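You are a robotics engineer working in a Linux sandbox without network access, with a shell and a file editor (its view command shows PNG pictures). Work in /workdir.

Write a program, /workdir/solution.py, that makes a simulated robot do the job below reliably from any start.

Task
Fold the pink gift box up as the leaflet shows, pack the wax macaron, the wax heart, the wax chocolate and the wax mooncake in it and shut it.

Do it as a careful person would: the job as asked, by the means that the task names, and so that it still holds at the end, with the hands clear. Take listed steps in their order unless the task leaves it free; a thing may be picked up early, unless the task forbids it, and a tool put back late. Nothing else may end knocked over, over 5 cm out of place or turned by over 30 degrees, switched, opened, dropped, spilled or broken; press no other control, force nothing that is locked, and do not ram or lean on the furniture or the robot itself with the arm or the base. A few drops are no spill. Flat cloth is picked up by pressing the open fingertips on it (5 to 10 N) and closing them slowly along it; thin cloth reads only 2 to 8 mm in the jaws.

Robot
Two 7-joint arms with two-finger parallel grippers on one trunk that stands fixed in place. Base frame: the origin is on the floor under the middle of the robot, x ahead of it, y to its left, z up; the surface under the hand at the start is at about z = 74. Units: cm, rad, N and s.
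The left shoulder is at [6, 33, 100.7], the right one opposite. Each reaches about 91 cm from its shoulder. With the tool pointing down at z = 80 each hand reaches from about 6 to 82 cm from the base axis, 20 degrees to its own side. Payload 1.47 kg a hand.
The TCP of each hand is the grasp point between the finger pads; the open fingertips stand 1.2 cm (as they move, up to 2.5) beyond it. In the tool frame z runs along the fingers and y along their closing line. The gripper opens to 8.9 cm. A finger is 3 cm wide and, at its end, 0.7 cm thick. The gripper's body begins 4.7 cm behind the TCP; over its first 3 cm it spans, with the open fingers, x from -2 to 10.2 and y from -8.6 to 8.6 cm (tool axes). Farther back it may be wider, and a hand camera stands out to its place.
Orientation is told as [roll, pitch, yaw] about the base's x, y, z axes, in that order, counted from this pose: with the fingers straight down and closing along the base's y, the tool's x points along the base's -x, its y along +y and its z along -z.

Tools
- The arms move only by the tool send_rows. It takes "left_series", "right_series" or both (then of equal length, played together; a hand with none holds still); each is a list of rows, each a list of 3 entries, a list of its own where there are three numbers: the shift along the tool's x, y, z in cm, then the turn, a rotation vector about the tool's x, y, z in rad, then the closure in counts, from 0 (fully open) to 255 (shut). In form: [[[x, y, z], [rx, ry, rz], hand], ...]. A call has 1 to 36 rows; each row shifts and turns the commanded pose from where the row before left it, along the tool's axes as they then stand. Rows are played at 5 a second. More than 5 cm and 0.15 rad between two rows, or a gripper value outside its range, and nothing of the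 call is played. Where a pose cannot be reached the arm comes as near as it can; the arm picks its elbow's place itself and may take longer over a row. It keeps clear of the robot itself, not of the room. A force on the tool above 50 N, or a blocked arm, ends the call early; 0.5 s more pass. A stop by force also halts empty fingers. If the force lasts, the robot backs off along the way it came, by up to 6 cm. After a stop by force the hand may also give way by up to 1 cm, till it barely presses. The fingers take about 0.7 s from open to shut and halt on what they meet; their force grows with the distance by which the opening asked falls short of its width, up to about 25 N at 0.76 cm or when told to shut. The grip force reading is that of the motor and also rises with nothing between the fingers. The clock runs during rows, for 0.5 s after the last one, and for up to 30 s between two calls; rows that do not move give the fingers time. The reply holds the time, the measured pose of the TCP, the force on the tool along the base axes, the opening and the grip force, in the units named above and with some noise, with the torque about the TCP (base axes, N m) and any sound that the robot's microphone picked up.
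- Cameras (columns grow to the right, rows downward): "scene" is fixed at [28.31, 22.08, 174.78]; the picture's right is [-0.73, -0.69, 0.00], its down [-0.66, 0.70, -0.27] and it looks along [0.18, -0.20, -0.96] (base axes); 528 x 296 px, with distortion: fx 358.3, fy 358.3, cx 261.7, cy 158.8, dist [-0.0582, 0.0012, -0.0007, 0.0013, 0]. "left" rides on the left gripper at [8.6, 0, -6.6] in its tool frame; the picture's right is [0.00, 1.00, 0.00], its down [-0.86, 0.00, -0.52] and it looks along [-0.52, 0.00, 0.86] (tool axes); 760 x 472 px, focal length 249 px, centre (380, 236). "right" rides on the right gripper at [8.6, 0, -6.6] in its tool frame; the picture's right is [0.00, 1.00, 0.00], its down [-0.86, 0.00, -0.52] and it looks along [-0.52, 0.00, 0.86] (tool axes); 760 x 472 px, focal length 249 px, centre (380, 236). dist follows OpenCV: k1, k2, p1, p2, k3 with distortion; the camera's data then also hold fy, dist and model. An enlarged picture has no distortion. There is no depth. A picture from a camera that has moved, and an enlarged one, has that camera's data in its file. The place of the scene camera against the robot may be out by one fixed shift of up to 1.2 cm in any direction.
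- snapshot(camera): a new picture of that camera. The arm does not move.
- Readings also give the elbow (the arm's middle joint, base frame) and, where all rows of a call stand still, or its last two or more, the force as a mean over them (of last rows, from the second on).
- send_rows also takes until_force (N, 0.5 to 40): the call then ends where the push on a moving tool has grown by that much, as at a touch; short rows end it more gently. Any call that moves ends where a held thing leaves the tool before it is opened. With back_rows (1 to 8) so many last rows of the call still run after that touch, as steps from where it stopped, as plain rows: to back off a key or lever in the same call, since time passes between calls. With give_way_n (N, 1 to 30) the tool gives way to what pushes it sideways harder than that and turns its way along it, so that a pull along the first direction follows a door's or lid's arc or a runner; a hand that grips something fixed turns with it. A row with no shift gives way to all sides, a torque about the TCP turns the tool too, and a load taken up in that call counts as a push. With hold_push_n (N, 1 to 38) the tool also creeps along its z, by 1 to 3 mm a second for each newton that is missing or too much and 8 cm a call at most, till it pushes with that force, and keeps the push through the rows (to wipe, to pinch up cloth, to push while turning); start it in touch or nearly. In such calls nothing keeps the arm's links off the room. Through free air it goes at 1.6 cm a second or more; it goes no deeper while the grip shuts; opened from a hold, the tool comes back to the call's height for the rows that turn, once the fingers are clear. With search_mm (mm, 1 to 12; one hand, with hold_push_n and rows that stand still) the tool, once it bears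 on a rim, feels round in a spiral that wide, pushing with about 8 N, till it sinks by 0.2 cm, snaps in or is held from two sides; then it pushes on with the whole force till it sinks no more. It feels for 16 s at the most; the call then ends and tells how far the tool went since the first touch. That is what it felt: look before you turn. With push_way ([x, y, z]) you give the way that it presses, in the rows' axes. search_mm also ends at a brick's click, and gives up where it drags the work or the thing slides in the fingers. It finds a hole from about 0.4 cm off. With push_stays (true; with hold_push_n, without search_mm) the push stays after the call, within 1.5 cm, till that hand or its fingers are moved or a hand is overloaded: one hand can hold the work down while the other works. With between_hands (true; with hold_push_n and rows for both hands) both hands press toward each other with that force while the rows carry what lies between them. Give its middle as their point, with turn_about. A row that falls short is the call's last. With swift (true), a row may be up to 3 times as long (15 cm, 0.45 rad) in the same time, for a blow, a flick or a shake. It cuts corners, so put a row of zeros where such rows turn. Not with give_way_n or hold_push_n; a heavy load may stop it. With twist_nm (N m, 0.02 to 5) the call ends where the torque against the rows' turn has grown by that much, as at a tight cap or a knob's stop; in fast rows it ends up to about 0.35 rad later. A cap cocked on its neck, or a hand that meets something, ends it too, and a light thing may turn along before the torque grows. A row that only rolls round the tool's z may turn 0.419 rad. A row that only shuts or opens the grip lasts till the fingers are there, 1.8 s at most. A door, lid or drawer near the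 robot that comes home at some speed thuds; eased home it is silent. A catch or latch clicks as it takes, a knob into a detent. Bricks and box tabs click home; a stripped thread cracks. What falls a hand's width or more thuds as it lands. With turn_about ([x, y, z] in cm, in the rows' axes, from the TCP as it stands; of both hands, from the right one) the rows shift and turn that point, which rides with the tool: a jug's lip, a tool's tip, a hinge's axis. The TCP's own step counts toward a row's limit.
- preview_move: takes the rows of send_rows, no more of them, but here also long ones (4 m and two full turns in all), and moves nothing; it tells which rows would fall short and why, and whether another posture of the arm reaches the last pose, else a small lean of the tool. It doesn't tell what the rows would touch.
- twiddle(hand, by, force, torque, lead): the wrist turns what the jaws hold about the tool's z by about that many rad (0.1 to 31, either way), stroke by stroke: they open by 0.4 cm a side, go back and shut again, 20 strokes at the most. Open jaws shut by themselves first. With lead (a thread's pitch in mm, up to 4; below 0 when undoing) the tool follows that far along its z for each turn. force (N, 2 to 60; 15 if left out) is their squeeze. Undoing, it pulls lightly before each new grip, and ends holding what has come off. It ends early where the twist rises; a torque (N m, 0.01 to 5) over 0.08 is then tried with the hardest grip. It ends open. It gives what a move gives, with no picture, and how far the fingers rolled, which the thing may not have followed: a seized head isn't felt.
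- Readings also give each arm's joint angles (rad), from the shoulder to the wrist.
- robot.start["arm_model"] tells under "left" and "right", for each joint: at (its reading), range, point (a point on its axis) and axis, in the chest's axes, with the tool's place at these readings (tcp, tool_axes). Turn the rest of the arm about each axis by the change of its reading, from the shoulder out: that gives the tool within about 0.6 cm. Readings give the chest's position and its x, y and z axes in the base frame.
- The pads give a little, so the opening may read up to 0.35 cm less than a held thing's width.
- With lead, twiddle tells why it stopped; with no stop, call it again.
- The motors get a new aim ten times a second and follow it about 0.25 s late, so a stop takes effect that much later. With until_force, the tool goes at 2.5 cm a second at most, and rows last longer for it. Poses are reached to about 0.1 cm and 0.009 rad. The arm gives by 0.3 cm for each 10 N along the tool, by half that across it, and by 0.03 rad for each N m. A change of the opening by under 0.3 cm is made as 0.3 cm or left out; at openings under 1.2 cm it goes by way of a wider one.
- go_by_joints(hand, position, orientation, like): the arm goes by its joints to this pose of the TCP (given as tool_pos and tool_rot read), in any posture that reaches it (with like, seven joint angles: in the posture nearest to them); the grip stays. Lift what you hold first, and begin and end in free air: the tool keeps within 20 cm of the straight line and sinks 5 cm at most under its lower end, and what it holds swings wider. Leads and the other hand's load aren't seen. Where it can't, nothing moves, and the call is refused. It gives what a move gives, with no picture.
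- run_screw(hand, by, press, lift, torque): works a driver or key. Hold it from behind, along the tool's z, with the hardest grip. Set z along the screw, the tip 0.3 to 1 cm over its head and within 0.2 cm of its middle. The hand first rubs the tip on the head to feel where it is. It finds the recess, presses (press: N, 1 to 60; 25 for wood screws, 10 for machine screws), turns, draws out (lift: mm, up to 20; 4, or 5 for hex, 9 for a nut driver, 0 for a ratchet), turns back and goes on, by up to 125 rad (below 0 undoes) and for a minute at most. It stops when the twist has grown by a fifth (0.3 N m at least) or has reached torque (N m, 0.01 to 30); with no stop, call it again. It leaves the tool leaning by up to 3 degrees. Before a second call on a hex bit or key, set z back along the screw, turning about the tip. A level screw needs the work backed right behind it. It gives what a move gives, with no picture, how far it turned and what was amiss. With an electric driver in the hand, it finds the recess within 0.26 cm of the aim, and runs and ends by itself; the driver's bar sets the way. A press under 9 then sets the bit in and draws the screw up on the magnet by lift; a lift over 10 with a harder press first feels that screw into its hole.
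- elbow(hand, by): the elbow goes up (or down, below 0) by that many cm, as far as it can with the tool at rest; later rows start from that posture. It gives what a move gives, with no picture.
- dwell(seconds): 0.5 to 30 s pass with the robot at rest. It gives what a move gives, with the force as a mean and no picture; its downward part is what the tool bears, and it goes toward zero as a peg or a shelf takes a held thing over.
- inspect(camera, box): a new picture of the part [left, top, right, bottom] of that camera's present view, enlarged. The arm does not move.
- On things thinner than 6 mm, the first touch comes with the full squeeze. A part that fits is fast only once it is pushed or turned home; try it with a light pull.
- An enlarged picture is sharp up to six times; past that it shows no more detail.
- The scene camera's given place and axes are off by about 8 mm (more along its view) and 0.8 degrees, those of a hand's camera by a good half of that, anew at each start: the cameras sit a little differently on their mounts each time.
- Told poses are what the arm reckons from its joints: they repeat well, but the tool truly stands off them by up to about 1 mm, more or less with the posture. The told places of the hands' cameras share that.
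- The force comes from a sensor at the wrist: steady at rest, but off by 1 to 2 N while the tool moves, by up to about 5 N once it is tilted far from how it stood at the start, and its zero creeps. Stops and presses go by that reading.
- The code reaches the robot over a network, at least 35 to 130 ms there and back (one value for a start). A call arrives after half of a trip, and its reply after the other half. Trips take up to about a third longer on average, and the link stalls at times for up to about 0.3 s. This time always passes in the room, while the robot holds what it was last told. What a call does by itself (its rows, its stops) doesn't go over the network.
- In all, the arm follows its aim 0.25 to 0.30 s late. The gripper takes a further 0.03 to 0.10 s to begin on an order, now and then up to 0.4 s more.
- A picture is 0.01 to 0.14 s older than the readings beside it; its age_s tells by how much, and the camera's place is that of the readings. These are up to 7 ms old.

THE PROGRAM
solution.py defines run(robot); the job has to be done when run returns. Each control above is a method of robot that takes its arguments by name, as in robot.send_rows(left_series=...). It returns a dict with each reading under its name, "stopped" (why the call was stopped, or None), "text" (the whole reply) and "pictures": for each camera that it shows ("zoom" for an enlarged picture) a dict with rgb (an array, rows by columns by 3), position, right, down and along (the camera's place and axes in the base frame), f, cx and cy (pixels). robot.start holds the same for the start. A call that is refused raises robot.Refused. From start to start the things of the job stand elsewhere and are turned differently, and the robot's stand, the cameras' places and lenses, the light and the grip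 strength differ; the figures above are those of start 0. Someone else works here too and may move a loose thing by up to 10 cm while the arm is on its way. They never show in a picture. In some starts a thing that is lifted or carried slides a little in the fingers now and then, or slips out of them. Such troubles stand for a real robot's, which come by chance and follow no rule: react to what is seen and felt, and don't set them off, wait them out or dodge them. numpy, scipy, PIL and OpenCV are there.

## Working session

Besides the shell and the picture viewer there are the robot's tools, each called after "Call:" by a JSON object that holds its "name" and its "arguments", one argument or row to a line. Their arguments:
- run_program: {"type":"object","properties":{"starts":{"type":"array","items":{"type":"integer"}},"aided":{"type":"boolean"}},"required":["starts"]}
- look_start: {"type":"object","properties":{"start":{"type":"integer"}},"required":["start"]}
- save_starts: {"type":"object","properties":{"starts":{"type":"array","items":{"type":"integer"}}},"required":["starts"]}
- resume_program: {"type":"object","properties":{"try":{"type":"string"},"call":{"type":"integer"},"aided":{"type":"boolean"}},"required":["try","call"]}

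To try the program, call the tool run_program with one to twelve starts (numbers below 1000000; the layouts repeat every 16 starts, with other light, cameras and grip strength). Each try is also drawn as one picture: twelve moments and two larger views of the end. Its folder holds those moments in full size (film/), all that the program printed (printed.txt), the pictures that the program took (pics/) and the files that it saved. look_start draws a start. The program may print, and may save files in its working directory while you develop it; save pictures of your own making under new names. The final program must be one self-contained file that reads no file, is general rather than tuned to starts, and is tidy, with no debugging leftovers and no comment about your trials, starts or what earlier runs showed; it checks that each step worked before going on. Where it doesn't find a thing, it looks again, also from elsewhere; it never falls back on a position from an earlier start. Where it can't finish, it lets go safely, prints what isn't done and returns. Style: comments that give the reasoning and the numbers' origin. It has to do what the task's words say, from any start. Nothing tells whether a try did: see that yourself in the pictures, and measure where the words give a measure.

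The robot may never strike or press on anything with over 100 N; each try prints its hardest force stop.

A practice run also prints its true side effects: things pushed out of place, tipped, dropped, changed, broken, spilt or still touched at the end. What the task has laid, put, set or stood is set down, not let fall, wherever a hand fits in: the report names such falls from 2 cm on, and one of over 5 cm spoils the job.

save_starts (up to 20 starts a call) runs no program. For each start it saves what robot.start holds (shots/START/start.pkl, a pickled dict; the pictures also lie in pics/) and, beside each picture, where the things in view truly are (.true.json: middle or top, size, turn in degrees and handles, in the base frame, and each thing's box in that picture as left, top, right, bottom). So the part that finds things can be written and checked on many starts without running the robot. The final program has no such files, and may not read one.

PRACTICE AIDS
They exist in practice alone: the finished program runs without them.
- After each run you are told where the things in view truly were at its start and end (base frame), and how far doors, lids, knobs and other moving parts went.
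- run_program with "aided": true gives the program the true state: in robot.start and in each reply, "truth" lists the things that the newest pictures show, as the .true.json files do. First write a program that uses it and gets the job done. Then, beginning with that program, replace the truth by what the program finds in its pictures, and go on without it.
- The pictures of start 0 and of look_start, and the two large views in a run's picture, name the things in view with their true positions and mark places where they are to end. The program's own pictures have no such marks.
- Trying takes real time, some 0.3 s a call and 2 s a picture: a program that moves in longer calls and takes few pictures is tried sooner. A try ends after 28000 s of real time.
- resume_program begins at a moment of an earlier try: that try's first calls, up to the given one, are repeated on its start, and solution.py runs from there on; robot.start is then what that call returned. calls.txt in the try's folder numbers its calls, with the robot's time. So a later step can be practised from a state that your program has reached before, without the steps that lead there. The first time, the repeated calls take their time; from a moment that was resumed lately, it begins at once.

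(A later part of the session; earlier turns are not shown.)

Call:
{"name": "run_program", "arguments": {
  "starts": [22,30,16,17,18,19,21,24,25],
  "aided": true
}}

```text
start 22: the program ran to its end; ended at 966 s after 554 calls; force stops 0; side effects: none; picture: runs/088_start22/film.png
truly, at the start (base frame, cm): pink gift box middle [58.9, 0.7, 74.1], turned -180.0 degrees; wax macaron middle [56.9, 24.2, 75.0], turned -178.0 degrees; pink gift box inside top [58.9, 0.5, 74.3], turned -180.0 degrees; wax heart middle [70.4, 27.2, 74.9], turned 27.0 degrees; wax chocolate middle [62.6, -31.1, 74.8], turned -98.0 degrees; wax mooncake middle [55.1, -28.8, 74.9], turned 81.0 degrees; pink gift box lid flap middle [59.1, -21.4, 74.1], turned to 0.0 degrees (shut 90.0, open 0.0); pink gift box right lid wing middle [50.4, -14.8, 74.1], turned to 0.0 degrees (shut 90.0, open 0.0); pink gift box lid middle [59.0, -14.5, 74.1], turned to -0.0 degrees (shut 90.0, open 0.0); pink gift box right back ear middle [49.4, -7.2, 74.1], turned to 0.0 degrees (shut 90.0, open 0.0); pink gift box back wall middle [58.9, -7.2, 74.1], turned to -0.0 degrees (shut 90.0, open 0.0); pink gift box left lid wing middle [67.6, -14.7, 74.1], turned to 0.0 degrees (shut 90.0, open 0.0); pink gift box left back ear middle [68.5, -7.0, 74.1], turned to 0.0 degrees (shut 90.0, open 0.0); pink gift box right side middle [49.3, 0.6, 74.1], turned to 0.0 degrees (shut 90.0, open 0.0); core pin middle [52.0, 35.5, 77.3], turned -90.0 degrees; pink gift box right front ear middle [49.2, 8.6, 74.1], turned to -0.0 degrees (shut 90.0, open 0.0)
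truly, at the end (base frame, cm): pink gift box middle [50.7, 1.3, 74.1], turned -177.0 degrees; pink gift box inside top [50.7, 1.2, 74.3], turned -177.0 degrees; core pin middle [52.0, 35.5, 77.3], turned -90.0 degrees; pin block middle [52.0, 41.5, 75.0], turned -90.0 degrees; core pin middle [52.0, 47.5, 77.3], turned -90.0 degrees; brass thumb nut middle [62.0, 37.5, 74.8], turned -90.0 degrees; pink gift box wall top middle [50.5, 6.9, 78.0], turned to 91.9 degrees (shut 90.0, open 0.0); pink gift box front wall middle [50.5, 7.3, 76.1], turned to 89.3 degrees (shut 90.0, open 0.0); pink gift box inner wall middle [50.5, 6.6, 76.1], turned to 88.7 degrees (shut 90.0, open 0.0); pink gift box lid flap middle [50.5, 6.1, 76.5], turned to 84.3 degrees (shut 90.0, open 0.0); brass thumb nut middle [62.0, 45.0, 74.8], turned -90.0 degrees; pink gift box left front ear middle [55.7, 7.1, 76.1], turned to 89.5 degrees (shut 90.0, open 0.0); pink gift box back wall middle [51.0, -4.7, 76.1], turned to 86.8 degrees (shut 90.0, open 0.0); pink gift box right side middle [43.1, 1.0, 76.1], turned to 89.2 degrees (shut 90.0, open 0.0); pink gift box lid middle [50.8, 0.6, 78.0], turned to 93.2 degrees (shut 90.0, open 0.0); pink gift box left back ear middle [56.4, -4.0, 76.1], turned to 89.2 degrees (shut 90.0, open 0.0)
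truly, parts that move: pink gift box lid flap turns from 90 (shut) to 0 (open) degrees: 0 at the start, -3.8 to 107.2 on the way, 84.3 at the end; pink gift box right lid wing turns from 90 (shut) to 0 (open) degrees: 0 at the start, 0 to 162.6 on the way, 96.5 at the end; pink gift box lid turns from 90 (shut) to 0 (open) degrees: -0 at the start, -3 to 93.3 on the way, 93.2 at the end; pink gift box right back ear turns from 90 (shut) to 0 (open) degrees: 0 at the start, -18.9 to 153.8 on the way, 89.2 at the end; pink gift box back wall turns from 90 (shut) to 0 (open) degrees: -0 at the start, -0 to 90.7 on the way, 86.8 at the end; pink gift box left lid wing turns from 90 (shut) to 0 (open) degrees: 0 at the start, -0.1 to 163.1 on the way, 95.6 at the end; pink gift box left back ear turns from 90 (shut) to 0 (open) degrees: 0 at the start, -23.2 to 150.6 on the way, 89.2 at the end; pink gift box right side turns from 90 (shut) to 0 (open) degrees: 0 at the start, -0.7 to 142.5 on the way, 89.2 at the end
554 end calls 554 clock 965.5 real 1268

start 30: the program ran to its end; ended at 966 s after 577 calls; force stops 0; side effects: none; picture: runs/088_start30/film.png
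truly, at the start (base frame, cm): pink gift box middle [63.1, 4.4, 74.1], turned 160.0 degrees; wax macaron middle [71.9, 28.5, 75.0], turned -45.0 degrees; pink gift box inside top [63.1, 4.3, 74.3], turned 160.0 degrees; wax heart middle [57.0, 25.4, 74.9], turned -31.0 degrees; wax chocolate middle [53.9, -22.6, 74.8], turned -170.0 degrees; wax mooncake middle [56.1, -28.9, 74.9], turned -151.0 degrees; pink gift box right lid wing middle [49.8, -7.2, 74.1], turned to 0.0 degrees (shut 90.0, open 0.0); pink gift box lid flap middle [55.6, -16.4, 74.1], turned to 0.0 degrees (shut 90.0, open 0.0); core pin middle [52.0, 35.5, 77.3], turned -90.0 degrees; pink gift box lid middle [57.9, -9.9, 74.1], turned to -0.0 degrees (shut 90.0, open 0.0); core pin middle [52.0, 39.5, 77.3], turned -90.0 degrees; pink gift box right back ear middle [51.5, 0.3, 74.1], turned to 0.0 degrees (shut 90.0, open 0.0); pink gift box right front ear middle [56.8, 15.2, 74.1], turned to -0.0 degrees (shut 90.0, open 0.0); pink gift box right side middle [54.1, 7.7, 74.1], turned to 0.0 degrees (shut 90.0, open 0.0); core pin middle [52.0, 43.5, 77.3], turned -90.0 degrees; pink gift box back wall middle [60.4, -3.0, 74.1], turned to -0.0 degrees (shut 90.0, open 0.0)
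truly, at the end (base frame, cm): pink gift box middle [53.0, 0.9, 74.1], turned -177.0 degrees; pink gift box inside top [53.0, 0.7, 74.3], turned -177.0 degrees; core pin middle [52.0, 35.5, 77.3], turned -90.0 degrees; core pin middle [52.0, 39.5, 77.3], turned -90.0 degrees; pin block middle [52.0, 41.5, 75.0], turned -90.0 degrees; core pin middle [52.0, 47.5, 77.3], turned -90.0 degrees; brass thumb nut middle [62.0, 37.5, 74.8], turned -90.0 degrees; pink gift box wall top middle [52.7, 6.5, 78.0], turned to 92.2 degrees (shut 90.0, open 0.0); pink gift box right front ear middle [47.5, 6.2, 76.1], turned to 89.5 degrees (shut 90.0, open 0.0); pink gift box front wall middle [52.7, 6.8, 76.1], turned to 89.3 degrees (shut 90.0, open 0.0); pink gift box inner wall middle [52.7, 6.2, 76.1], turned to 88.5 degrees (shut 90.0, open 0.0); brass thumb nut middle [62.0, 45.0, 74.8], turned -90.0 degrees; pink gift box lid flap middle [52.8, 5.7, 76.5], turned to 84.0 degrees (shut 90.0, open 0.0); pink gift box back wall middle [53.4, -5.1, 76.1], turned to 86.8 degrees (shut 90.0, open 0.0); pink gift box left front ear middle [58.0, 6.8, 76.1], turned to 89.5 degrees (shut 90.0, open 0.0); pink gift box right side middle [45.4, 0.5, 76.1], turned to 89.3 degrees (shut 90.0, open 0.0)
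truly, parts that move: pink gift box right lid wing turns from 90 (shut) to 0 (open) degrees: 0 at the start, -0.2 to 161.7 on the way, 96.1 at the end; pink gift box lid flap turns from 90 (shut) to 0 (open) degrees: 0 at the start, -8.2 to 106.5 on the way, 84 at the end; pink gift box lid turns from 90 (shut) to 0 (open) degrees: -0 at the start, -4.2 to 93.5 on the way, 93.4 at the end; pink gift box right back ear turns from 90 (shut) to 0 (open) degrees: 0 at the start, -28.1 to 152.1 on the way, 89.2 at the end; pink gift box right front ear turns from 90 (shut) to 0 (open) degrees: -0 at the start, -28.1 to 154.8 on the way, 89.5 at the end; pink gift box right side turns from 90 (shut) to 0 (open) degrees: 0 at the start, -0.7 to 146.4 on the way, 89.3 at the end; pink gift box back wall turns from 90 (shut) to 0 (open) degrees: -0 at the start, -0 to 90.7 on the way, 86.8 at the end; pink gift box front wall turns from 90 (shut) to 0 (open) degrees: -0 at the start, -0.1 to 90.8 on the way, 89.3 at the end
577 end calls 577 clock 965.7 real 1304

start 16: the program ran to its end; ended at 960 s after 574 calls; force stops 0; side effects: none; picture: runs/088_start16/film.png
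truly, at the start (base frame, cm): pink gift box middle [49.5, -2.1, 74.1], turned -167.0 degrees; wax macaron middle [52.2, 24.7, 75.0], turned -151.0 degrees; pink gift box inside top [49.5, -2.2, 74.3], turned -167.0 degrees; wax heart middle [64.6, 36.2, 74.9], turned 125.0 degrees; wax chocolate middle [62.0, -28.6, 74.8], turned 67.0 degrees; wax mooncake middle [43.3, -27.6, 74.9], turned -128.0 degrees; pink gift box inner wall middle [46.6, 10.0, 74.1], turned to 0.0 degrees (shut 90.0, open 0.0); pink gift box wall top middle [47.1, 7.8, 74.1], turned to -0.0 degrees (shut 90.0, open 0.0); core pin middle [47.0, 35.5, 77.3], turned -90.0 degrees; pink gift box front wall middle [47.7, 5.6, 74.1], turned to -0.0 degrees (shut 90.0, open 0.0); pink gift box right front ear middle [38.3, 3.5, 74.1], turned to -0.0 degrees (shut 90.0, open 0.0); pink gift box left front ear middle [57.0, 7.9, 74.1], turned to -0.0 degrees (shut 90.0, open 0.0); core pin middle [47.0, 39.5, 77.3], turned -90.0 degrees; pink gift box right back ear middle [42.0, -11.9, 74.1], turned to 0.0 degrees (shut 90.0, open 0.0); pink gift box right side middle [40.1, -4.3, 74.1], turned to 0.0 degrees (shut 90.0, open 0.0); pink gift box right lid wing middle [44.7, -19.1, 74.1], turned to 0.0 degrees (shut 90.0, open 0.0)
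truly, at the end (base frame, cm): pink gift box middle [47.3, 1.2, 74.1], turned -178.0 degrees; pink gift box inside top [47.3, 1.0, 74.3], turned -178.0 degrees; core pin middle [47.0, 35.5, 77.3], turned -90.0 degrees; core pin middle [47.0, 39.5, 77.3], turned -90.0 degrees; pin block middle [47.0, 41.5, 75.0], turned -90.0 degrees; pink gift box wall top middle [47.1, 6.8, 78.0], turned to 91.4 degrees (shut 90.0, open 0.0); pink gift box front wall middle [47.0, 7.1, 76.1], turned to 89.3 degrees (shut 90.0, open 0.0); pink gift box lid flap middle [47.1, 6.0, 76.7], turned to 84.8 degrees (shut 90.0, open 0.0); pink gift box inner wall middle [47.1, 6.5, 76.1], turned to 89.3 degrees (shut 90.0, open 0.0); pink gift box left front ear middle [52.3, 7.0, 76.1], turned to 89.5 degrees (shut 90.0, open 0.0); pink gift box back wall middle [47.5, -4.8, 76.1], turned to 86.7 degrees (shut 90.0, open 0.0); pink gift box left back ear middle [53.0, -4.2, 76.1], turned to 89.2 degrees (shut 90.0, open 0.0); pink gift box lid middle [47.3, 0.5, 78.1], turned to 92.6 degrees (shut 90.0, open 0.0); pink gift box right side middle [39.6, 0.9, 76.1], turned to 89.1 degrees (shut 90.0, open 0.0); pink gift box left lid wing middle [54.4, 1.0, 76.7], turned to 95.8 degrees (shut 90.0, open 0.0); pink gift box left side middle [55.0, 1.5, 76.1], turned to 89.1 degrees (shut 90.0, open 0.0)
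truly, parts that move: pink gift box inner wall turns from 90 (shut) to 0 (open) degrees: 0 at the start, 0 to 108.5 on the way, 89.3 at the end; pink gift box wall top turns from 90 (shut) to 0 (open) degrees: -0 at the start, -0.1 to 98.5 on the way, 91.4 at the end; pink gift box front wall turns from 90 (shut) to 0 (open) degrees: -0 at the start, -0 to 90.8 on the way, 89.3 at the end; pink gift box right front ear turns from 90 (shut) to 0 (open) degrees: -0 at the start, -27.9 to 152.7 on the way, 89.5 at the end; pink gift box left front ear turns from 90 (shut) to 0 (open) degrees: -0 at the start, -17.7 to 152.7 on the way, 89.5 at the end; pink gift box right back ear turns from 90 (shut) to 0 (open) degrees: 0 at the start, -27.9 to 152.8 on the way, 89.2 at the end; pink gift box right side turns from 90 (shut) to 0 (open) degrees: 0 at the start, 0 to 146.2 on the way, 89.1 at the end; pink gift box right lid wing turns from 90 (shut) to 0 (open) degrees: 0 at the start, 0 to 160.7 on the way, 95.6 at the end
574 end calls 574 clock 959.7 real 1315

start 17: the program ran to its end; ended at 909 s after 545 calls; force stops 0; side effects: none; picture: runs/088_start17/film.png
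truly, at the start (base frame, cm): pink gift box middle [43.9, -6.8, 74.1], turned 168.0 degrees; wax macaron middle [34.3, 20.4, 75.0], turned -105.0 degrees; pink gift box inside top [43.8, -7.0, 74.3], turned 168.0 degrees; wax heart middle [46.1, 23.7, 74.9], turned 133.0 degrees; wax chocolate middle [40.8, -44.1, 74.8], turned 107.0 degrees; wax mooncake middle [67.7, -29.0, 74.9], turned -156.0 degrees; pink gift box inner wall middle [46.5, 5.3, 74.1], turned to 0.0 degrees (shut 90.0, open 0.0); pink gift box wall top middle [46.1, 3.1, 74.1], turned to -0.0 degrees (shut 90.0, open 0.0); pink gift box front wall middle [45.6, 0.9, 74.1], turned to -0.0 degrees (shut 90.0, open 0.0); pink gift box right front ear middle [36.2, 3.1, 74.1], turned to -0.0 degrees (shut 90.0, open 0.0); core pin middle [37.0, 30.5, 77.3], turned -90.0 degrees; pink gift box left front ear middle [55.0, -1.0, 74.1], turned to -0.0 degrees (shut 90.0, open 0.0); core pin middle [37.0, 34.5, 77.3], turned -90.0 degrees; brass thumb nut middle [47.0, 32.5, 74.8], turned -90.0 degrees; pink gift box lid middle [40.6, -21.7, 74.1], turned to -0.0 degrees (shut 90.0, open 0.0); pink gift box right side middle [34.5, -4.7, 74.1], turned to 0.0 degrees (shut 90.0, open 0.0)
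truly, at the end (base frame, cm): pink gift box middle [45.6, 0.8, 74.1], turned -178.0 degrees; pink gift box inside top [45.6, 0.6, 74.3], turned -178.0 degrees; core pin middle [37.0, 30.5, 77.3], turned -90.0 degrees; core pin middle [37.0, 34.5, 77.3], turned -90.0 degrees; core pin middle [37.0, 38.5, 77.3], turned -90.0 degrees; brass thumb nut middle [47.0, 32.5, 74.8], turned -90.0 degrees; core pin middle [37.0, 42.5, 77.3], turned -90.0 degrees; pin block middle [37.0, 36.5, 75.0], turned -90.0 degrees; brass thumb nut middle [47.0, 40.0, 74.8], turned -90.0 degrees; pink gift box wall top middle [45.4, 6.4, 78.0], turned to 92.0 degrees (shut 90.0, open 0.0); pink gift box front wall middle [45.4, 6.7, 76.1], turned to 89.3 degrees (shut 90.0, open 0.0); pink gift box inner wall middle [45.5, 6.1, 76.1], turned to 88.6 degrees (shut 90.0, open 0.0); pink gift box lid flap middle [45.5, 5.6, 76.5], turned to 83.9 degrees (shut 90.0, open 0.0); pink gift box back wall middle [45.8, -5.2, 76.1], turned to 86.8 degrees (shut 90.0, open 0.0); pink gift box left back ear middle [51.2, -4.6, 76.1], turned to 89.2 degrees (shut 90.0, open 0.0); pink gift box lid middle [45.6, 0.1, 78.0], turned to 93.6 degrees (shut 90.0, open 0.0)
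truly, parts that move: pink gift box inner wall turns from 90 (shut) to 0 (open) degrees: 0 at the start, -0.1 to 108.1 on the way, 88.6 at the end; pink gift box wall top turns from 90 (shut) to 0 (open) degrees: -0 at the start, -0.4 to 98.6 on the way, 92 at the end; pink gift box front wall turns from 90 (shut) to 0 (open) degrees: -0 at the start, -0.1 to 90.9 on the way, 89.3 at the end; pink gift box right front ear turns from 90 (shut) to 0 (open) degrees: -0 at the start, -34.1 to 152 on the way, 89.5 at the end; pink gift box left front ear turns from 90 (shut) to 0 (open) degrees: -0 at the start, -15.6 to 152.7 on the way, 89.5 at the end; pink gift box lid turns from 90 (shut) to 0 (open) degrees: -0 at the start, -3.5 to 93.7 on the way, 93.6 at the end; pink gift box right side turns from 90 (shut) to 0 (open) degrees: 0 at the start, 0 to 147.7 on the way, 89.4 at the end; pink gift box left lid wing turns from 90 (shut) to 0 (open) degrees: 0 at the start, 0 to 163.8 on the way, 97.3 at the end
545 end calls 545 clock 908.5 real 1270

start 18: the program ran to its end; ended at 914 s after 552 calls; force stops 0; side effects: none; picture: runs/088_start18/film.png
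truly, at the start (base frame, cm): pink gift box middle [48.9, -6.1, 74.1], turned 177.0 degrees; wax macaron middle [53.3, 21.7, 75.0], turned -23.0 degrees; pink gift box inside top [48.9, -6.3, 74.3], turned 177.0 degrees; wax heart middle [69.8, 13.6, 74.9], turned -86.0 degrees; wax chocolate middle [51.3, -37.0, 74.8], turned 177.0 degrees; wax mooncake middle [69.6, -29.9, 74.9], turned -21.0 degrees; core pin middle [47.0, 30.5, 77.3], turned -90.0 degrees; pink gift box inner wall middle [49.5, 6.3, 74.1], turned to 0.0 degrees (shut 90.0, open 0.0); core pin middle [47.0, 34.5, 77.3], turned -90.0 degrees; pink gift box wall top middle [49.4, 4.1, 74.1], turned to -0.0 degrees (shut 90.0, open 0.0); pink gift box right front ear middle [39.7, 2.4, 74.1], turned to -0.0 degrees (shut 90.0, open 0.0); pink gift box front wall middle [49.3, 1.8, 74.1], turned to -0.0 degrees (shut 90.0, open 0.0); pink gift box right lid wing middle [39.5, -21.1, 74.1], turned to 0.0 degrees (shut 90.0, open 0.0); pink gift box lid middle [48.1, -21.3, 74.1], turned to -0.0 degrees (shut 90.0, open 0.0); pink gift box lid flap middle [47.7, -28.2, 74.1], turned to 0.0 degrees (shut 90.0, open 0.0); core pin middle [47.0, 38.5, 77.3], turned -90.0 degrees
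truly, at the end (base frame, cm): pink gift box middle [47.4, 2.0, 74.1], turned -175.0 degrees; pink gift box inside top [47.5, 1.9, 74.3], turned -175.0 degrees; core pin middle [47.0, 30.5, 77.3], turned -90.0 degrees; core pin middle [47.0, 34.5, 77.3], turned -90.0 degrees; core pin middle [47.0, 38.5, 77.3], turned -90.0 degrees; core pin middle [47.0, 42.5, 77.3], turned -90.0 degrees; pin block middle [47.0, 36.5, 75.0], turned -90.0 degrees; brass thumb nut middle [57.0, 32.5, 74.8], turned -90.0 degrees; brass thumb nut middle [57.0, 40.0, 74.8], turned -90.0 degrees; pink gift box wall top middle [46.9, 7.6, 78.1], turned to 90.7 degrees (shut 90.0, open 0.0); pink gift box front wall middle [46.9, 8.0, 76.1], turned to 89.3 degrees (shut 90.0, open 0.0); pink gift box inner wall middle [46.9, 7.3, 76.1], turned to 90.0 degrees (shut 90.0, open 0.0); pink gift box lid flap middle [47.0, 6.8, 76.6], turned to 84.3 degrees (shut 90.0, open 0.0); pink gift box left front ear middle [52.2, 8.1, 76.1], turned to 89.5 degrees (shut 90.0, open 0.0); pink gift box back wall middle [48.0, -4.0, 76.1], turned to 86.8 degrees (shut 90.0, open 0.0); pink gift box lid middle [47.5, 1.3, 78.1], turned to 93.2 degrees (shut 90.0, open 0.0)
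truly, parts that move: pink gift box inner wall turns from 90 (shut) to 0 (open) degrees: 0 at the start, -0.1 to 108.7 on the way, 90 at the end; pink gift box wall top turns from 90 (shut) to 0 (open) degrees: -0 at the start, -0.1 to 98.5 on the way, 90.7 at the end; pink gift box right front ear turns from 90 (shut) to 0 (open) degrees: -0 at the start, -27.9 to 155.7 on the way, 89.5 at the end; pink gift box front wall turns from 90 (shut) to 0 (open) degrees: -0 at the start, -0 to 90.8 on the way, 89.3 at the end; pink gift box right lid wing turns from 90 (shut) to 0 (open) degrees: 0 at the start, 0 to 161 on the way, 95.7 at the end; pink gift box lid turns from 90 (shut) to 0 (open) degrees: -0 at the start, -1.8 to 93.2 on the way, 93.2 at the end; pink gift box lid flap turns from 90 (shut) to 0 (open) degrees: 0 at the start, -9.6 to 104 on the way, 84.3 at the end; pink gift box back wall turns from 90 (shut) to 0 (open) degrees: -0 at the start, -0 to 90.7 on the way, 86.8 at the end
552 end calls 552 clock 914.0 real 1268

start 19: the program ran to its end; ended at 1202 s after 735 calls; force stops 0; side effects: none; picture: runs/088_start19/film.png
truly, at the start (base frame, cm): pink gift box middle [65.9, -15.4, 74.1], turned 168.0 degrees; wax macaron middle [55.5, 5.7, 75.0], turned -136.0 degrees; pink gift box inside top [65.9, -15.5, 74.3], turned 168.0 degrees; wax heart middle [74.5, 8.1, 74.9], turned 71.0 degrees; wax chocolate middle [53.3, -42.9, 74.8], turned 159.0 degrees; wax mooncake middle [75.4, -29.4, 74.9], turned -165.0 degrees; pink gift box right lid wing middle [54.3, -28.8, 74.1], turned to 0.0 degrees (shut 90.0, open 0.0); pink gift box right back ear middle [54.9, -21.1, 74.1], turned to 0.0 degrees (shut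 90.0, open 0.0); pink gift box right side middle [56.5, -13.4, 74.1], turned to 0.0 degrees (shut 90.0, open 0.0); pink gift box lid middle [62.8, -30.3, 74.1], turned to -0.0 degrees (shut 90.0, open 0.0); clamp frame middle [56.5, 59.5, 74.5], turned -90.0 degrees; pink gift box lid flap middle [61.4, -37.0, 74.1], turned to 0.0 degrees (shut 90.0, open 0.0); core pin middle [57.0, 37.5, 77.3], turned -90.0 degrees; pink gift box back wall middle [64.3, -23.1, 74.1], turned to -0.0 degrees (shut 90.0, open 0.0); core pin middle [57.0, 33.5, 77.3], turned -90.0 degrees; pink gift box right front ear middle [58.2, -5.6, 74.1], turned to -0.0 degrees (shut 90.0, open 0.0)
truly, at the end (base frame, cm): pink gift box middle [57.5, 1.9, 74.1], turned -178.0 degrees; pink gift box inside top [57.5, 1.8, 74.3], turned -178.0 degrees; core pin middle [57.0, 29.5, 77.3], turned -90.0 degrees; core pin middle [57.0, 33.5, 77.3], turned -90.0 degrees; core pin middle [57.0, 25.5, 77.3], turned -90.0 degrees; core pin middle [57.0, 37.5, 77.3], turned -90.0 degrees; pin block middle [57.0, 31.5, 75.0], turned -90.0 degrees; pink gift box right front ear middle [52.1, 7.3, 76.0], turned to 89.5 degrees (shut 90.0, open 0.0); pink gift box wall top middle [57.2, 7.5, 78.0], turned to 94.1 degrees (shut 90.0, open 0.0); brass thumb nut middle [67.0, 27.5, 74.8], turned -90.0 degrees; brass thumb nut middle [67.0, 35.0, 74.8], turned -90.0 degrees; pink gift box front wall middle [57.2, 7.9, 76.1], turned to 89.3 degrees (shut 90.0, open 0.0); pink gift box inner wall middle [57.2, 7.2, 76.1], turned to 86.6 degrees (shut 90.0, open 0.0); pink gift box lid flap middle [57.3, 6.8, 76.3], turned to 82.9 degrees (shut 90.0, open 0.0); pink gift box right side middle [49.9, 1.6, 76.1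], turned to 91.6 degrees (shut 90.0, open 0.0); pink gift box right lid wing middle [50.4, 1.2, 76.5], turned to 94.3 degrees (shut 90.0, open 0.0)
truly, parts that move: pink gift box right lid wing turns from 90 (shut) to 0 (open) degrees: 0 at the start, 0 to 158.7 on the way, 94.3 at the end; pink gift box right back ear turns from 90 (shut) to 0 (open) degrees: 0 at the start, -27.9 to 153.5 on the way, 89.4 at the end; pink gift box right side turns from 90 (shut) to 0 (open) degrees: 0 at the start, -0.4 to 146.1 on the way, 91.6 at the end; pink gift box lid turns from 90 (shut) to 0 (open) degrees: -0 at the start, -0.3 to 94.6 on the way, 94.5 at the end; pink gift box lid flap turns from 90 (shut) to 0 (open) degrees: 0 at the start, -13.5 to 105.2 on the way, 82.9 at the end; pink gift box back wall turns from 90 (shut) to 0 (open) degrees: -0 at the start, -0 to 90.7 on the way, 86.9 at the end; pink gift box right front ear turns from 90 (shut) to 0 (open) degrees: -0 at the start, -27.9 to 153.5 on the way, 89.5 at the end; pink gift box left lid wing turns from 90 (shut) to 0 (open) degrees: 0 at the start, -1.3 to 165.9 on the way, 98.8 at the end
352 Trying again, since the inner wall is wedged between the jaws
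735 end calls 735 clock 1201.6 real 1438

start 21: the program ran to its end; ended at 964 s after 581 calls; force stops 0; side effects: none; picture: runs/088_start21/film.png
truly, at the start (base frame, cm): pink gift box middle [52.0, 1.0, 74.1], turned -149.0 degrees; wax macaron middle [66.8, 24.0, 75.0], turned -140.0 degrees; pink gift box inside top [52.0, 0.8, 74.3], turned -149.0 degrees; wax heart middle [44.8, 20.3, 74.9], turned -102.0 degrees; wax chocolate middle [65.7, -26.1, 74.8], turned 46.0 degrees; wax mooncake middle [54.2, -24.4, 74.9], turned 90.0 degrees; pink gift box right lid wing middle [52.6, -16.7, 74.1], turned to 0.0 degrees (shut 90.0, open 0.0); pink gift box lid flap middle [63.4, -17.9, 74.1], turned to 0.0 degrees (shut 90.0, open 0.0); pink gift box lid middle [59.9, -12.0, 74.1], turned to -0.0 degrees (shut 90.0, open 0.0); pink gift box right back ear middle [47.8, -10.6, 74.1], turned to 0.0 degrees (shut 90.0, open 0.0); pink gift box inner wall middle [45.5, 11.6, 74.1], turned to 0.0 degrees (shut 90.0, open 0.0); pink gift box back wall middle [56.0, -5.7, 74.1], turned to -0.0 degrees (shut 90.0, open 0.0); pink gift box wall top middle [46.7, 9.7, 74.1], turned to -0.0 degrees (shut 90.0, open 0.0); pink gift box right front ear middle [39.6, 2.8, 74.1], turned to -0.0 degrees (shut 90.0, open 0.0); pink gift box left lid wing middle [67.3, -7.8, 74.1], turned to 0.0 degrees (shut 90.0, open 0.0); pink gift box front wall middle [47.9, 7.7, 74.1], turned to -0.0 degrees (shut 90.0, open 0.0)
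truly, at the end (base frame, cm): pink gift box middle [47.0, 0.6, 74.1], turned -178.0 degrees; pink gift box inside top [47.0, 0.5, 74.3], turned -178.0 degrees; core pin middle [47.0, 30.5, 77.3], turned -90.0 degrees; core pin middle [47.0, 34.5, 77.3], turned -90.0 degrees; core pin middle [47.0, 38.5, 77.3], turned -90.0 degrees; pin block middle [47.0, 36.5, 75.0], turned -90.0 degrees; brass thumb nut middle [57.0, 32.5, 74.8], turned -90.0 degrees; brass thumb nut middle [57.0, 40.0, 74.8], turned -90.0 degrees; pink gift box wall top middle [46.8, 6.2, 78.0], turned to 90.8 degrees (shut 90.0, open 0.0); pink gift box front wall middle [46.8, 6.6, 76.1], turned to 89.3 degrees (shut 90.0, open 0.0); pink gift box inner wall middle [46.8, 5.9, 76.1], turned to 89.9 degrees (shut 90.0, open 0.0); pink gift box lid flap middle [46.9, 5.4, 76.5], turned to 83.9 degrees (shut 90.0, open 0.0); pink gift box back wall middle [47.1, -5.4, 76.1], turned to 86.8 degrees (shut 90.0, open 0.0); pink gift box left front ear middle [52.1, 6.3, 76.1], turned to 89.5 degrees (shut 90.0, open 0.0); pink gift box left back ear middle [52.6, -4.8, 76.1], turned to 89.2 degrees (shut 90.0, open 0.0); pink gift box lid middle [47.0, -0.1, 78.0], turned to 93.6 degrees (shut 90.0, open 0.0)
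truly, parts that move: pink gift box right lid wing turns from 90 (shut) to 0 (open) degrees: 0 at the start, -0.2 to 165.2 on the way, 98.6 at the end; pink gift box lid flap turns from 90 (shut) to 0 (open) degrees: 0 at the start, -5.9 to 108.6 on the way, 83.9 at the end; pink gift box lid turns from 90 (shut) to 0 (open) degrees: -0 at the start, -4 to 93.7 on the way, 93.6 at the end; pink gift box right back ear turns from 90 (shut) to 0 (open) degrees: 0 at the start, -26.3 to 155.1 on the way, 89.2 at the end; pink gift box inner wall turns from 90 (shut) to 0 (open) degrees: 0 at the start, 0 to 108.5 on the way, 89.9 at the end; pink gift box back wall turns from 90 (shut) to 0 (open) degrees: -0 at the start, -0 to 90.7 on the way, 86.8 at the end; pink gift box wall top turns from 90 (shut) to 0 (open) degrees: -0 at the start, -0.1 to 98.5 on the way, 90.8 at the end; pink gift box right front ear turns from 90 (shut) to 0 (open) degrees: -0 at the start, -26.4 to 154.2 on the way, 89.5 at the end
581 end calls 581 clock 964.0 real 1255

start 24: the program ran to its end; ended at 1043 s after 628 calls; force stops 0; side effects: none; picture: runs/088_start24/film.png
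truly, at the start (base frame, cm): pink gift box middle [64.3, 4.9, 74.1], turned -171.0 degrees; wax macaron middle [56.9, 24.8, 75.0], turned 175.0 degrees; pink gift box inside top [64.3, 4.7, 74.3], turned -171.0 degrees; wax heart middle [67.6, 28.0, 74.9], turned -36.0 degrees; wax chocolate middle [52.8, -19.4, 74.8], turned -59.0 degrees; wax mooncake middle [46.1, -16.2, 74.9], turned -165.0 degrees; core pin middle [52.0, 35.5, 77.3], turned -90.0 degrees; pink gift box right front ear middle [53.6, 11.3, 74.1], turned to -0.0 degrees (shut 90.0, open 0.0); core pin middle [52.0, 39.5, 77.3], turned -90.0 degrees; pink gift box right lid wing middle [58.1, -11.7, 74.1], turned to 0.0 degrees (shut 90.0, open 0.0); pink gift box right back ear middle [56.0, -4.3, 74.1], turned to 0.0 degrees (shut 90.0, open 0.0); pink gift box right side middle [54.8, 3.4, 74.1], turned to 0.0 degrees (shut 90.0, open 0.0); pink gift box inner wall middle [62.4, 17.2, 74.1], turned to 0.0 degrees (shut 90.0, open 0.0); pink gift box wall top middle [62.8, 14.9, 74.1], turned to -0.0 degrees (shut 90.0, open 0.0); core pin middle [52.0, 43.5, 77.3], turned -90.0 degrees; pink gift box front wall middle [63.1, 12.7, 74.1], turned to -0.0 degrees (shut 90.0, open 0.0)
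truly, at the end (base frame, cm): pink gift box middle [51.2, 1.7, 74.1], turned -177.0 degrees; pink gift box inside top [51.2, 1.5, 74.3], turned -177.0 degrees; core pin middle [52.0, 35.5, 77.3], turned -90.0 degrees; core pin middle [52.0, 39.5, 77.3], turned -90.0 degrees; pin block middle [52.0, 41.5, 75.0], turned -90.0 degrees; pink gift box wall top middle [50.9, 7.3, 78.0], turned to 91.0 degrees (shut 90.0, open 0.0); brass thumb nut middle [62.0, 37.5, 74.8], turned -90.0 degrees; pink gift box front wall middle [50.9, 7.6, 76.1], turned to 89.3 degrees (shut 90.0, open 0.0); pink gift box lid flap middle [50.9, 6.5, 76.6], turned to 84.4 degrees (shut 90.0, open 0.0); pink gift box inner wall middle [50.9, 7.0, 76.1], turned to 89.7 degrees (shut 90.0, open 0.0); brass thumb nut middle [62.0, 45.0, 74.8], turned -90.0 degrees; pink gift box left front ear middle [56.2, 7.6, 76.1], turned to 89.5 degrees (shut 90.0, open 0.0); pink gift box back wall middle [51.6, -4.3, 76.1], turned to 86.7 degrees (shut 90.0, open 0.0); pink gift box right side middle [43.6, 1.3, 76.1], turned to 89.1 degrees (shut 90.0, open 0.0); pink gift box right lid wing middle [44.2, 0.8, 76.7], turned to 96.0 degrees (shut 90.0, open 0.0); pink gift box lid middle [51.3, 1.0, 78.1], turned to 93.0 degrees (shut 90.0, open 0.0)
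truly, parts that move: pink gift box right front ear turns from 90 (shut) to 0 (open) degrees: -0 at the start, -27.9 to 152.8 on the way, 89.5 at the end; pink gift box right lid wing turns from 90 (shut) to 0 (open) degrees: 0 at the start, 0 to 161.4 on the way, 96 at the end; pink gift box right back ear turns from 90 (shut) to 0 (open) degrees: 0 at the start, -27.9 to 156.2 on the way, 89.2 at the end; pink gift box right side turns from 90 (shut) to 0 (open) degrees: 0 at the start, -0.1 to 146.2 on the way, 89.1 at the end; pink gift box inner wall turns from 90 (shut) to 0 (open) degrees: 0 at the start, 0 to 107.3 on the way, 89.7 at the end; pink gift box wall top turns from 90 (shut) to 0 (open) degrees: -0 at the start, -0.2 to 98.4 on the way, 91 at the end; pink gift box front wall turns from 90 (shut) to 0 (open) degrees: -0 at the start, -0.1 to 90.8 on the way, 89.3 at the end; pink gift box lid flap turns from 90 (shut) to 0 (open) degrees: 0 at the start, -1.1 to 107.2 on the way, 84.4 at the end
628 end calls 628 clock 1042.7 real 1331

start 25: the program ran to its end; ended at 645 s after 444 calls; force stops 0; side effects: none; picture: runs/088_start25/film.png
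truly, at the start (base frame, cm): pink gift box middle [46.4, 0.0, 74.1], turned -164.0 degrees; wax macaron middle [45.6, 20.5, 75.0], turned 79.0 degrees; pink gift box inside top [46.5, -0.2, 74.3], turned -164.0 degrees; wax heart middle [54.6, 22.4, 74.9], turned 20.0 degrees; wax chocolate middle [70.8, -28.2, 74.8], turned 135.0 degrees; wax mooncake middle [51.2, -42.5, 74.9], turned -19.0 degrees; pink gift box inner wall middle [43.1, 12.0, 74.1], turned to 0.0 degrees (shut 90.0, open 0.0); pink gift box wall top middle [43.7, 9.8, 74.1], turned to -0.0 degrees (shut 90.0, open 0.0); pink gift box front wall middle [44.3, 7.6, 74.1], turned to -0.0 degrees (shut 90.0, open 0.0); core pin middle [42.0, 30.5, 77.3], turned -90.0 degrees; pink gift box left front ear middle [53.5, 10.3, 74.1], turned to -0.0 degrees (shut 90.0, open 0.0); pink gift box right front ear middle [35.0, 5.1, 74.1], turned to -0.0 degrees (shut 90.0, open 0.0); core pin middle [42.0, 34.5, 77.3], turned -90.0 degrees; pink gift box left side middle [55.7, 2.6, 74.1], turned to 0.0 degrees (shut 90.0, open 0.0); pink gift box right side middle [37.2, -2.6, 74.1], turned to 0.0 degrees (shut 90.0, open 0.0); brass thumb nut middle [52.0, 32.5, 74.8], turned -90.0 degrees
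truly, at the end (base frame, cm): pink gift box middle [50.1, 0.5, 74.2], turned -179.0 degrees; wax macaron middle [45.6, 20.5, 75.0], turned 79.0 degrees; pink gift box inside top [50.1, 0.3, 74.3], turned -179.0 degrees; wax heart middle [54.6, 22.4, 74.9], turned 20.0 degrees; wax chocolate middle [70.8, -28.2, 74.8], turned 135.0 degrees; wax mooncake middle [51.2, -42.5, 74.9], turned -19.0 degrees; core pin middle [42.0, 30.5, 77.3], turned -90.0 degrees; core pin middle [42.0, 34.5, 77.3], turned -90.0 degrees; core pin middle [42.0, 38.5, 77.3], turned -90.0 degrees; core pin middle [42.0, 42.5, 77.3], turned -90.0 degrees; pin block middle [42.0, 36.5, 75.0], turned -90.0 degrees; brass thumb nut middle [52.0, 32.5, 74.8], turned -90.0 degrees; pink gift box lid flap middle [50.7, -21.6, 74.2], turned to 0.1 degrees (shut 90.0, open 0.0); brass thumb nut middle [52.0, 40.0, 74.8], turned -90.0 degrees; pink gift box right lid wing middle [41.9, -15.2, 74.2], turned to 0.2 degrees (shut 90.0, open 0.0); pink gift box lid middle [50.5, -14.7, 74.2], turned to -0.1 degrees (shut 90.0, open 0.0)
truly, parts that move: pink gift box inner wall turns from 90 (shut) to 0 (open) degrees: 0 at the start, 0 to 122.6 on the way, 72.2 at the end; pink gift box wall top turns from 90 (shut) to 0 (open) degrees: -0 at the start, -0.2 to 57.2 on the way, 28.5 at the end; pink gift box front wall turns from 90 (shut) to 0 (open) degrees: -0 at the start, -0 to 96 on the way, 52.5 at the end; pink gift box left front ear turns from 90 (shut) to 0 (open) degrees: -0 at the start, -21.5 to 153.2 on the way, 88.8 at the end; pink gift box right front ear turns from 90 (shut) to 0 (open) degrees: -0 at the start, -31.7 to 152.4 on the way, 88.9 at the end; pink gift box left side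 turns from 90 (shut) to 0 (open) degrees: 0 at the start, 0 to 143.5 on the way, 85.9 at the end; pink gift box right side turns from 90 (shut) to 0 (open) degrees: 0 at the start, 0 to 147.2 on the way, 88.2 at the end; pink gift box right lid wing turns from 90 (shut) to 0 (open) degrees: 0 at the start, 0 to 0.3 on the way, 0.2 at the end
231 Trying again, since the inner wall is wedged between the jaws
289 Trying again, since the inner wall is wedged between the jaws
438 Stopped, since it did not work in four tries. Not done: roll it over; raise the back wall; fold the wings and the flap in; pack the sweets; shut the lid.
444 end calls 444 clock 644.9 real 979
```

```bash
cd /workdir; ls; wc -l src/*.py; grep '^##' runs/088_start25/log.txt | head -60; cat runs/088_start25/printed.txt | head -40
```

```text
__pycache__
dev
pics
runs
shots
solution.py
src
start0
view
   74 src/a_head.py
   80 src/b_picture.py
  269 src/c_box.py
  140 src/d_table.py
  251 src/e_arm.py
  415 src/f_bench.py
  235 src/g_fold.py
  194 src/h_lid.py
  153 src/i_job.py
 1811 total
## survey edge 32.75 [ 46.42  -0.15 195.73] mac[45.6 20.4][ 0.  -0.1] hea[54.4 22.7][-0.2  0.3] cho[ 70.9 -28.3][ 0.1 -0.1] moo[ 51.3 -42.8][ 0.1 -0.3]
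## places [(50.0, 0.0), (50.0, 0.0), (50.0, 1.0)]
## look 110 stand_by:954 s0.94 [49.56  0.35  0.63] err [-0.04 -0.15  0.63] fs91/85 fbe-6/-9 ffe-6/-9 ns87/88 nbe-16/-15 nfe-15/-15
## look 155 stand_by:954 s0.95 [49.39  0.32  0.68] err [-0.01 -0.18 -0.32] fs76/76 ns77/78 fbe89/88 ffe91/89 nbe89/88 nfe90/89
## look 200 stand_by:954 s0.96 [49.26  0.19  0.42] err [ 0.06 -0.21  0.42] fw49/48 wt12/12 iw-1/1
## Trying again, since the inner wall is wedged between the jaws
## look 244 stand_by:954 s0.96 [49.59 -4.62  1.23] err [ 0.09 -0.22  0.23] fw52/54 wt43/23 iw15/37
## Trying again, since the inner wall is wedged between the jaws
## look 302 stand_by:954 s0.93 [50.27  0.21 -0.69] err [ 0.07 -0.19  0.31] fw50/53 wt40/23 iw28/44
## look 362 stand_by:954 s0.91 [50.2   0.37  0.16] err [ 0.   -0.13  0.16] fw46/53 wt57/28 iw44/71
##   ! 390 roll_front:1433 stopped in row 2 (left hand): the held thing left the tool; the commanded pose is now the measured one
##   ! 397 roll_front:1433 stopped in row 1 (left hand): the held thing left the tool; the commanded pose is now the measured one
##   ! 404 roll_front:1437 stopped in row 1 (left hand): the held thing left the tool; the commanded pose is now the measured one
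## look 438 stand_by:954 s0.92 [50.14  0.36  1.55] err [ 0.04 -0.14  0.55] fw50/52 wt36/28 iw67/72
## Stopped, since it did not work in four tries. Not done: roll it over; raise the back wall; fold the wings and the flap in; pack the sweets; shut the lid.
## end calls 444 clock 644.9 real 979
231 Trying again, since the inner wall is wedged between the jaws
289 Trying again, since the inner wall is wedged between the jaws
438 Stopped, since it did not work in four tries. Not done: roll it over; raise the back wall; fold the wings and the flap in; pack the sweets; shut the lid.
444 end calls 444 clock 644.9 real 979
```

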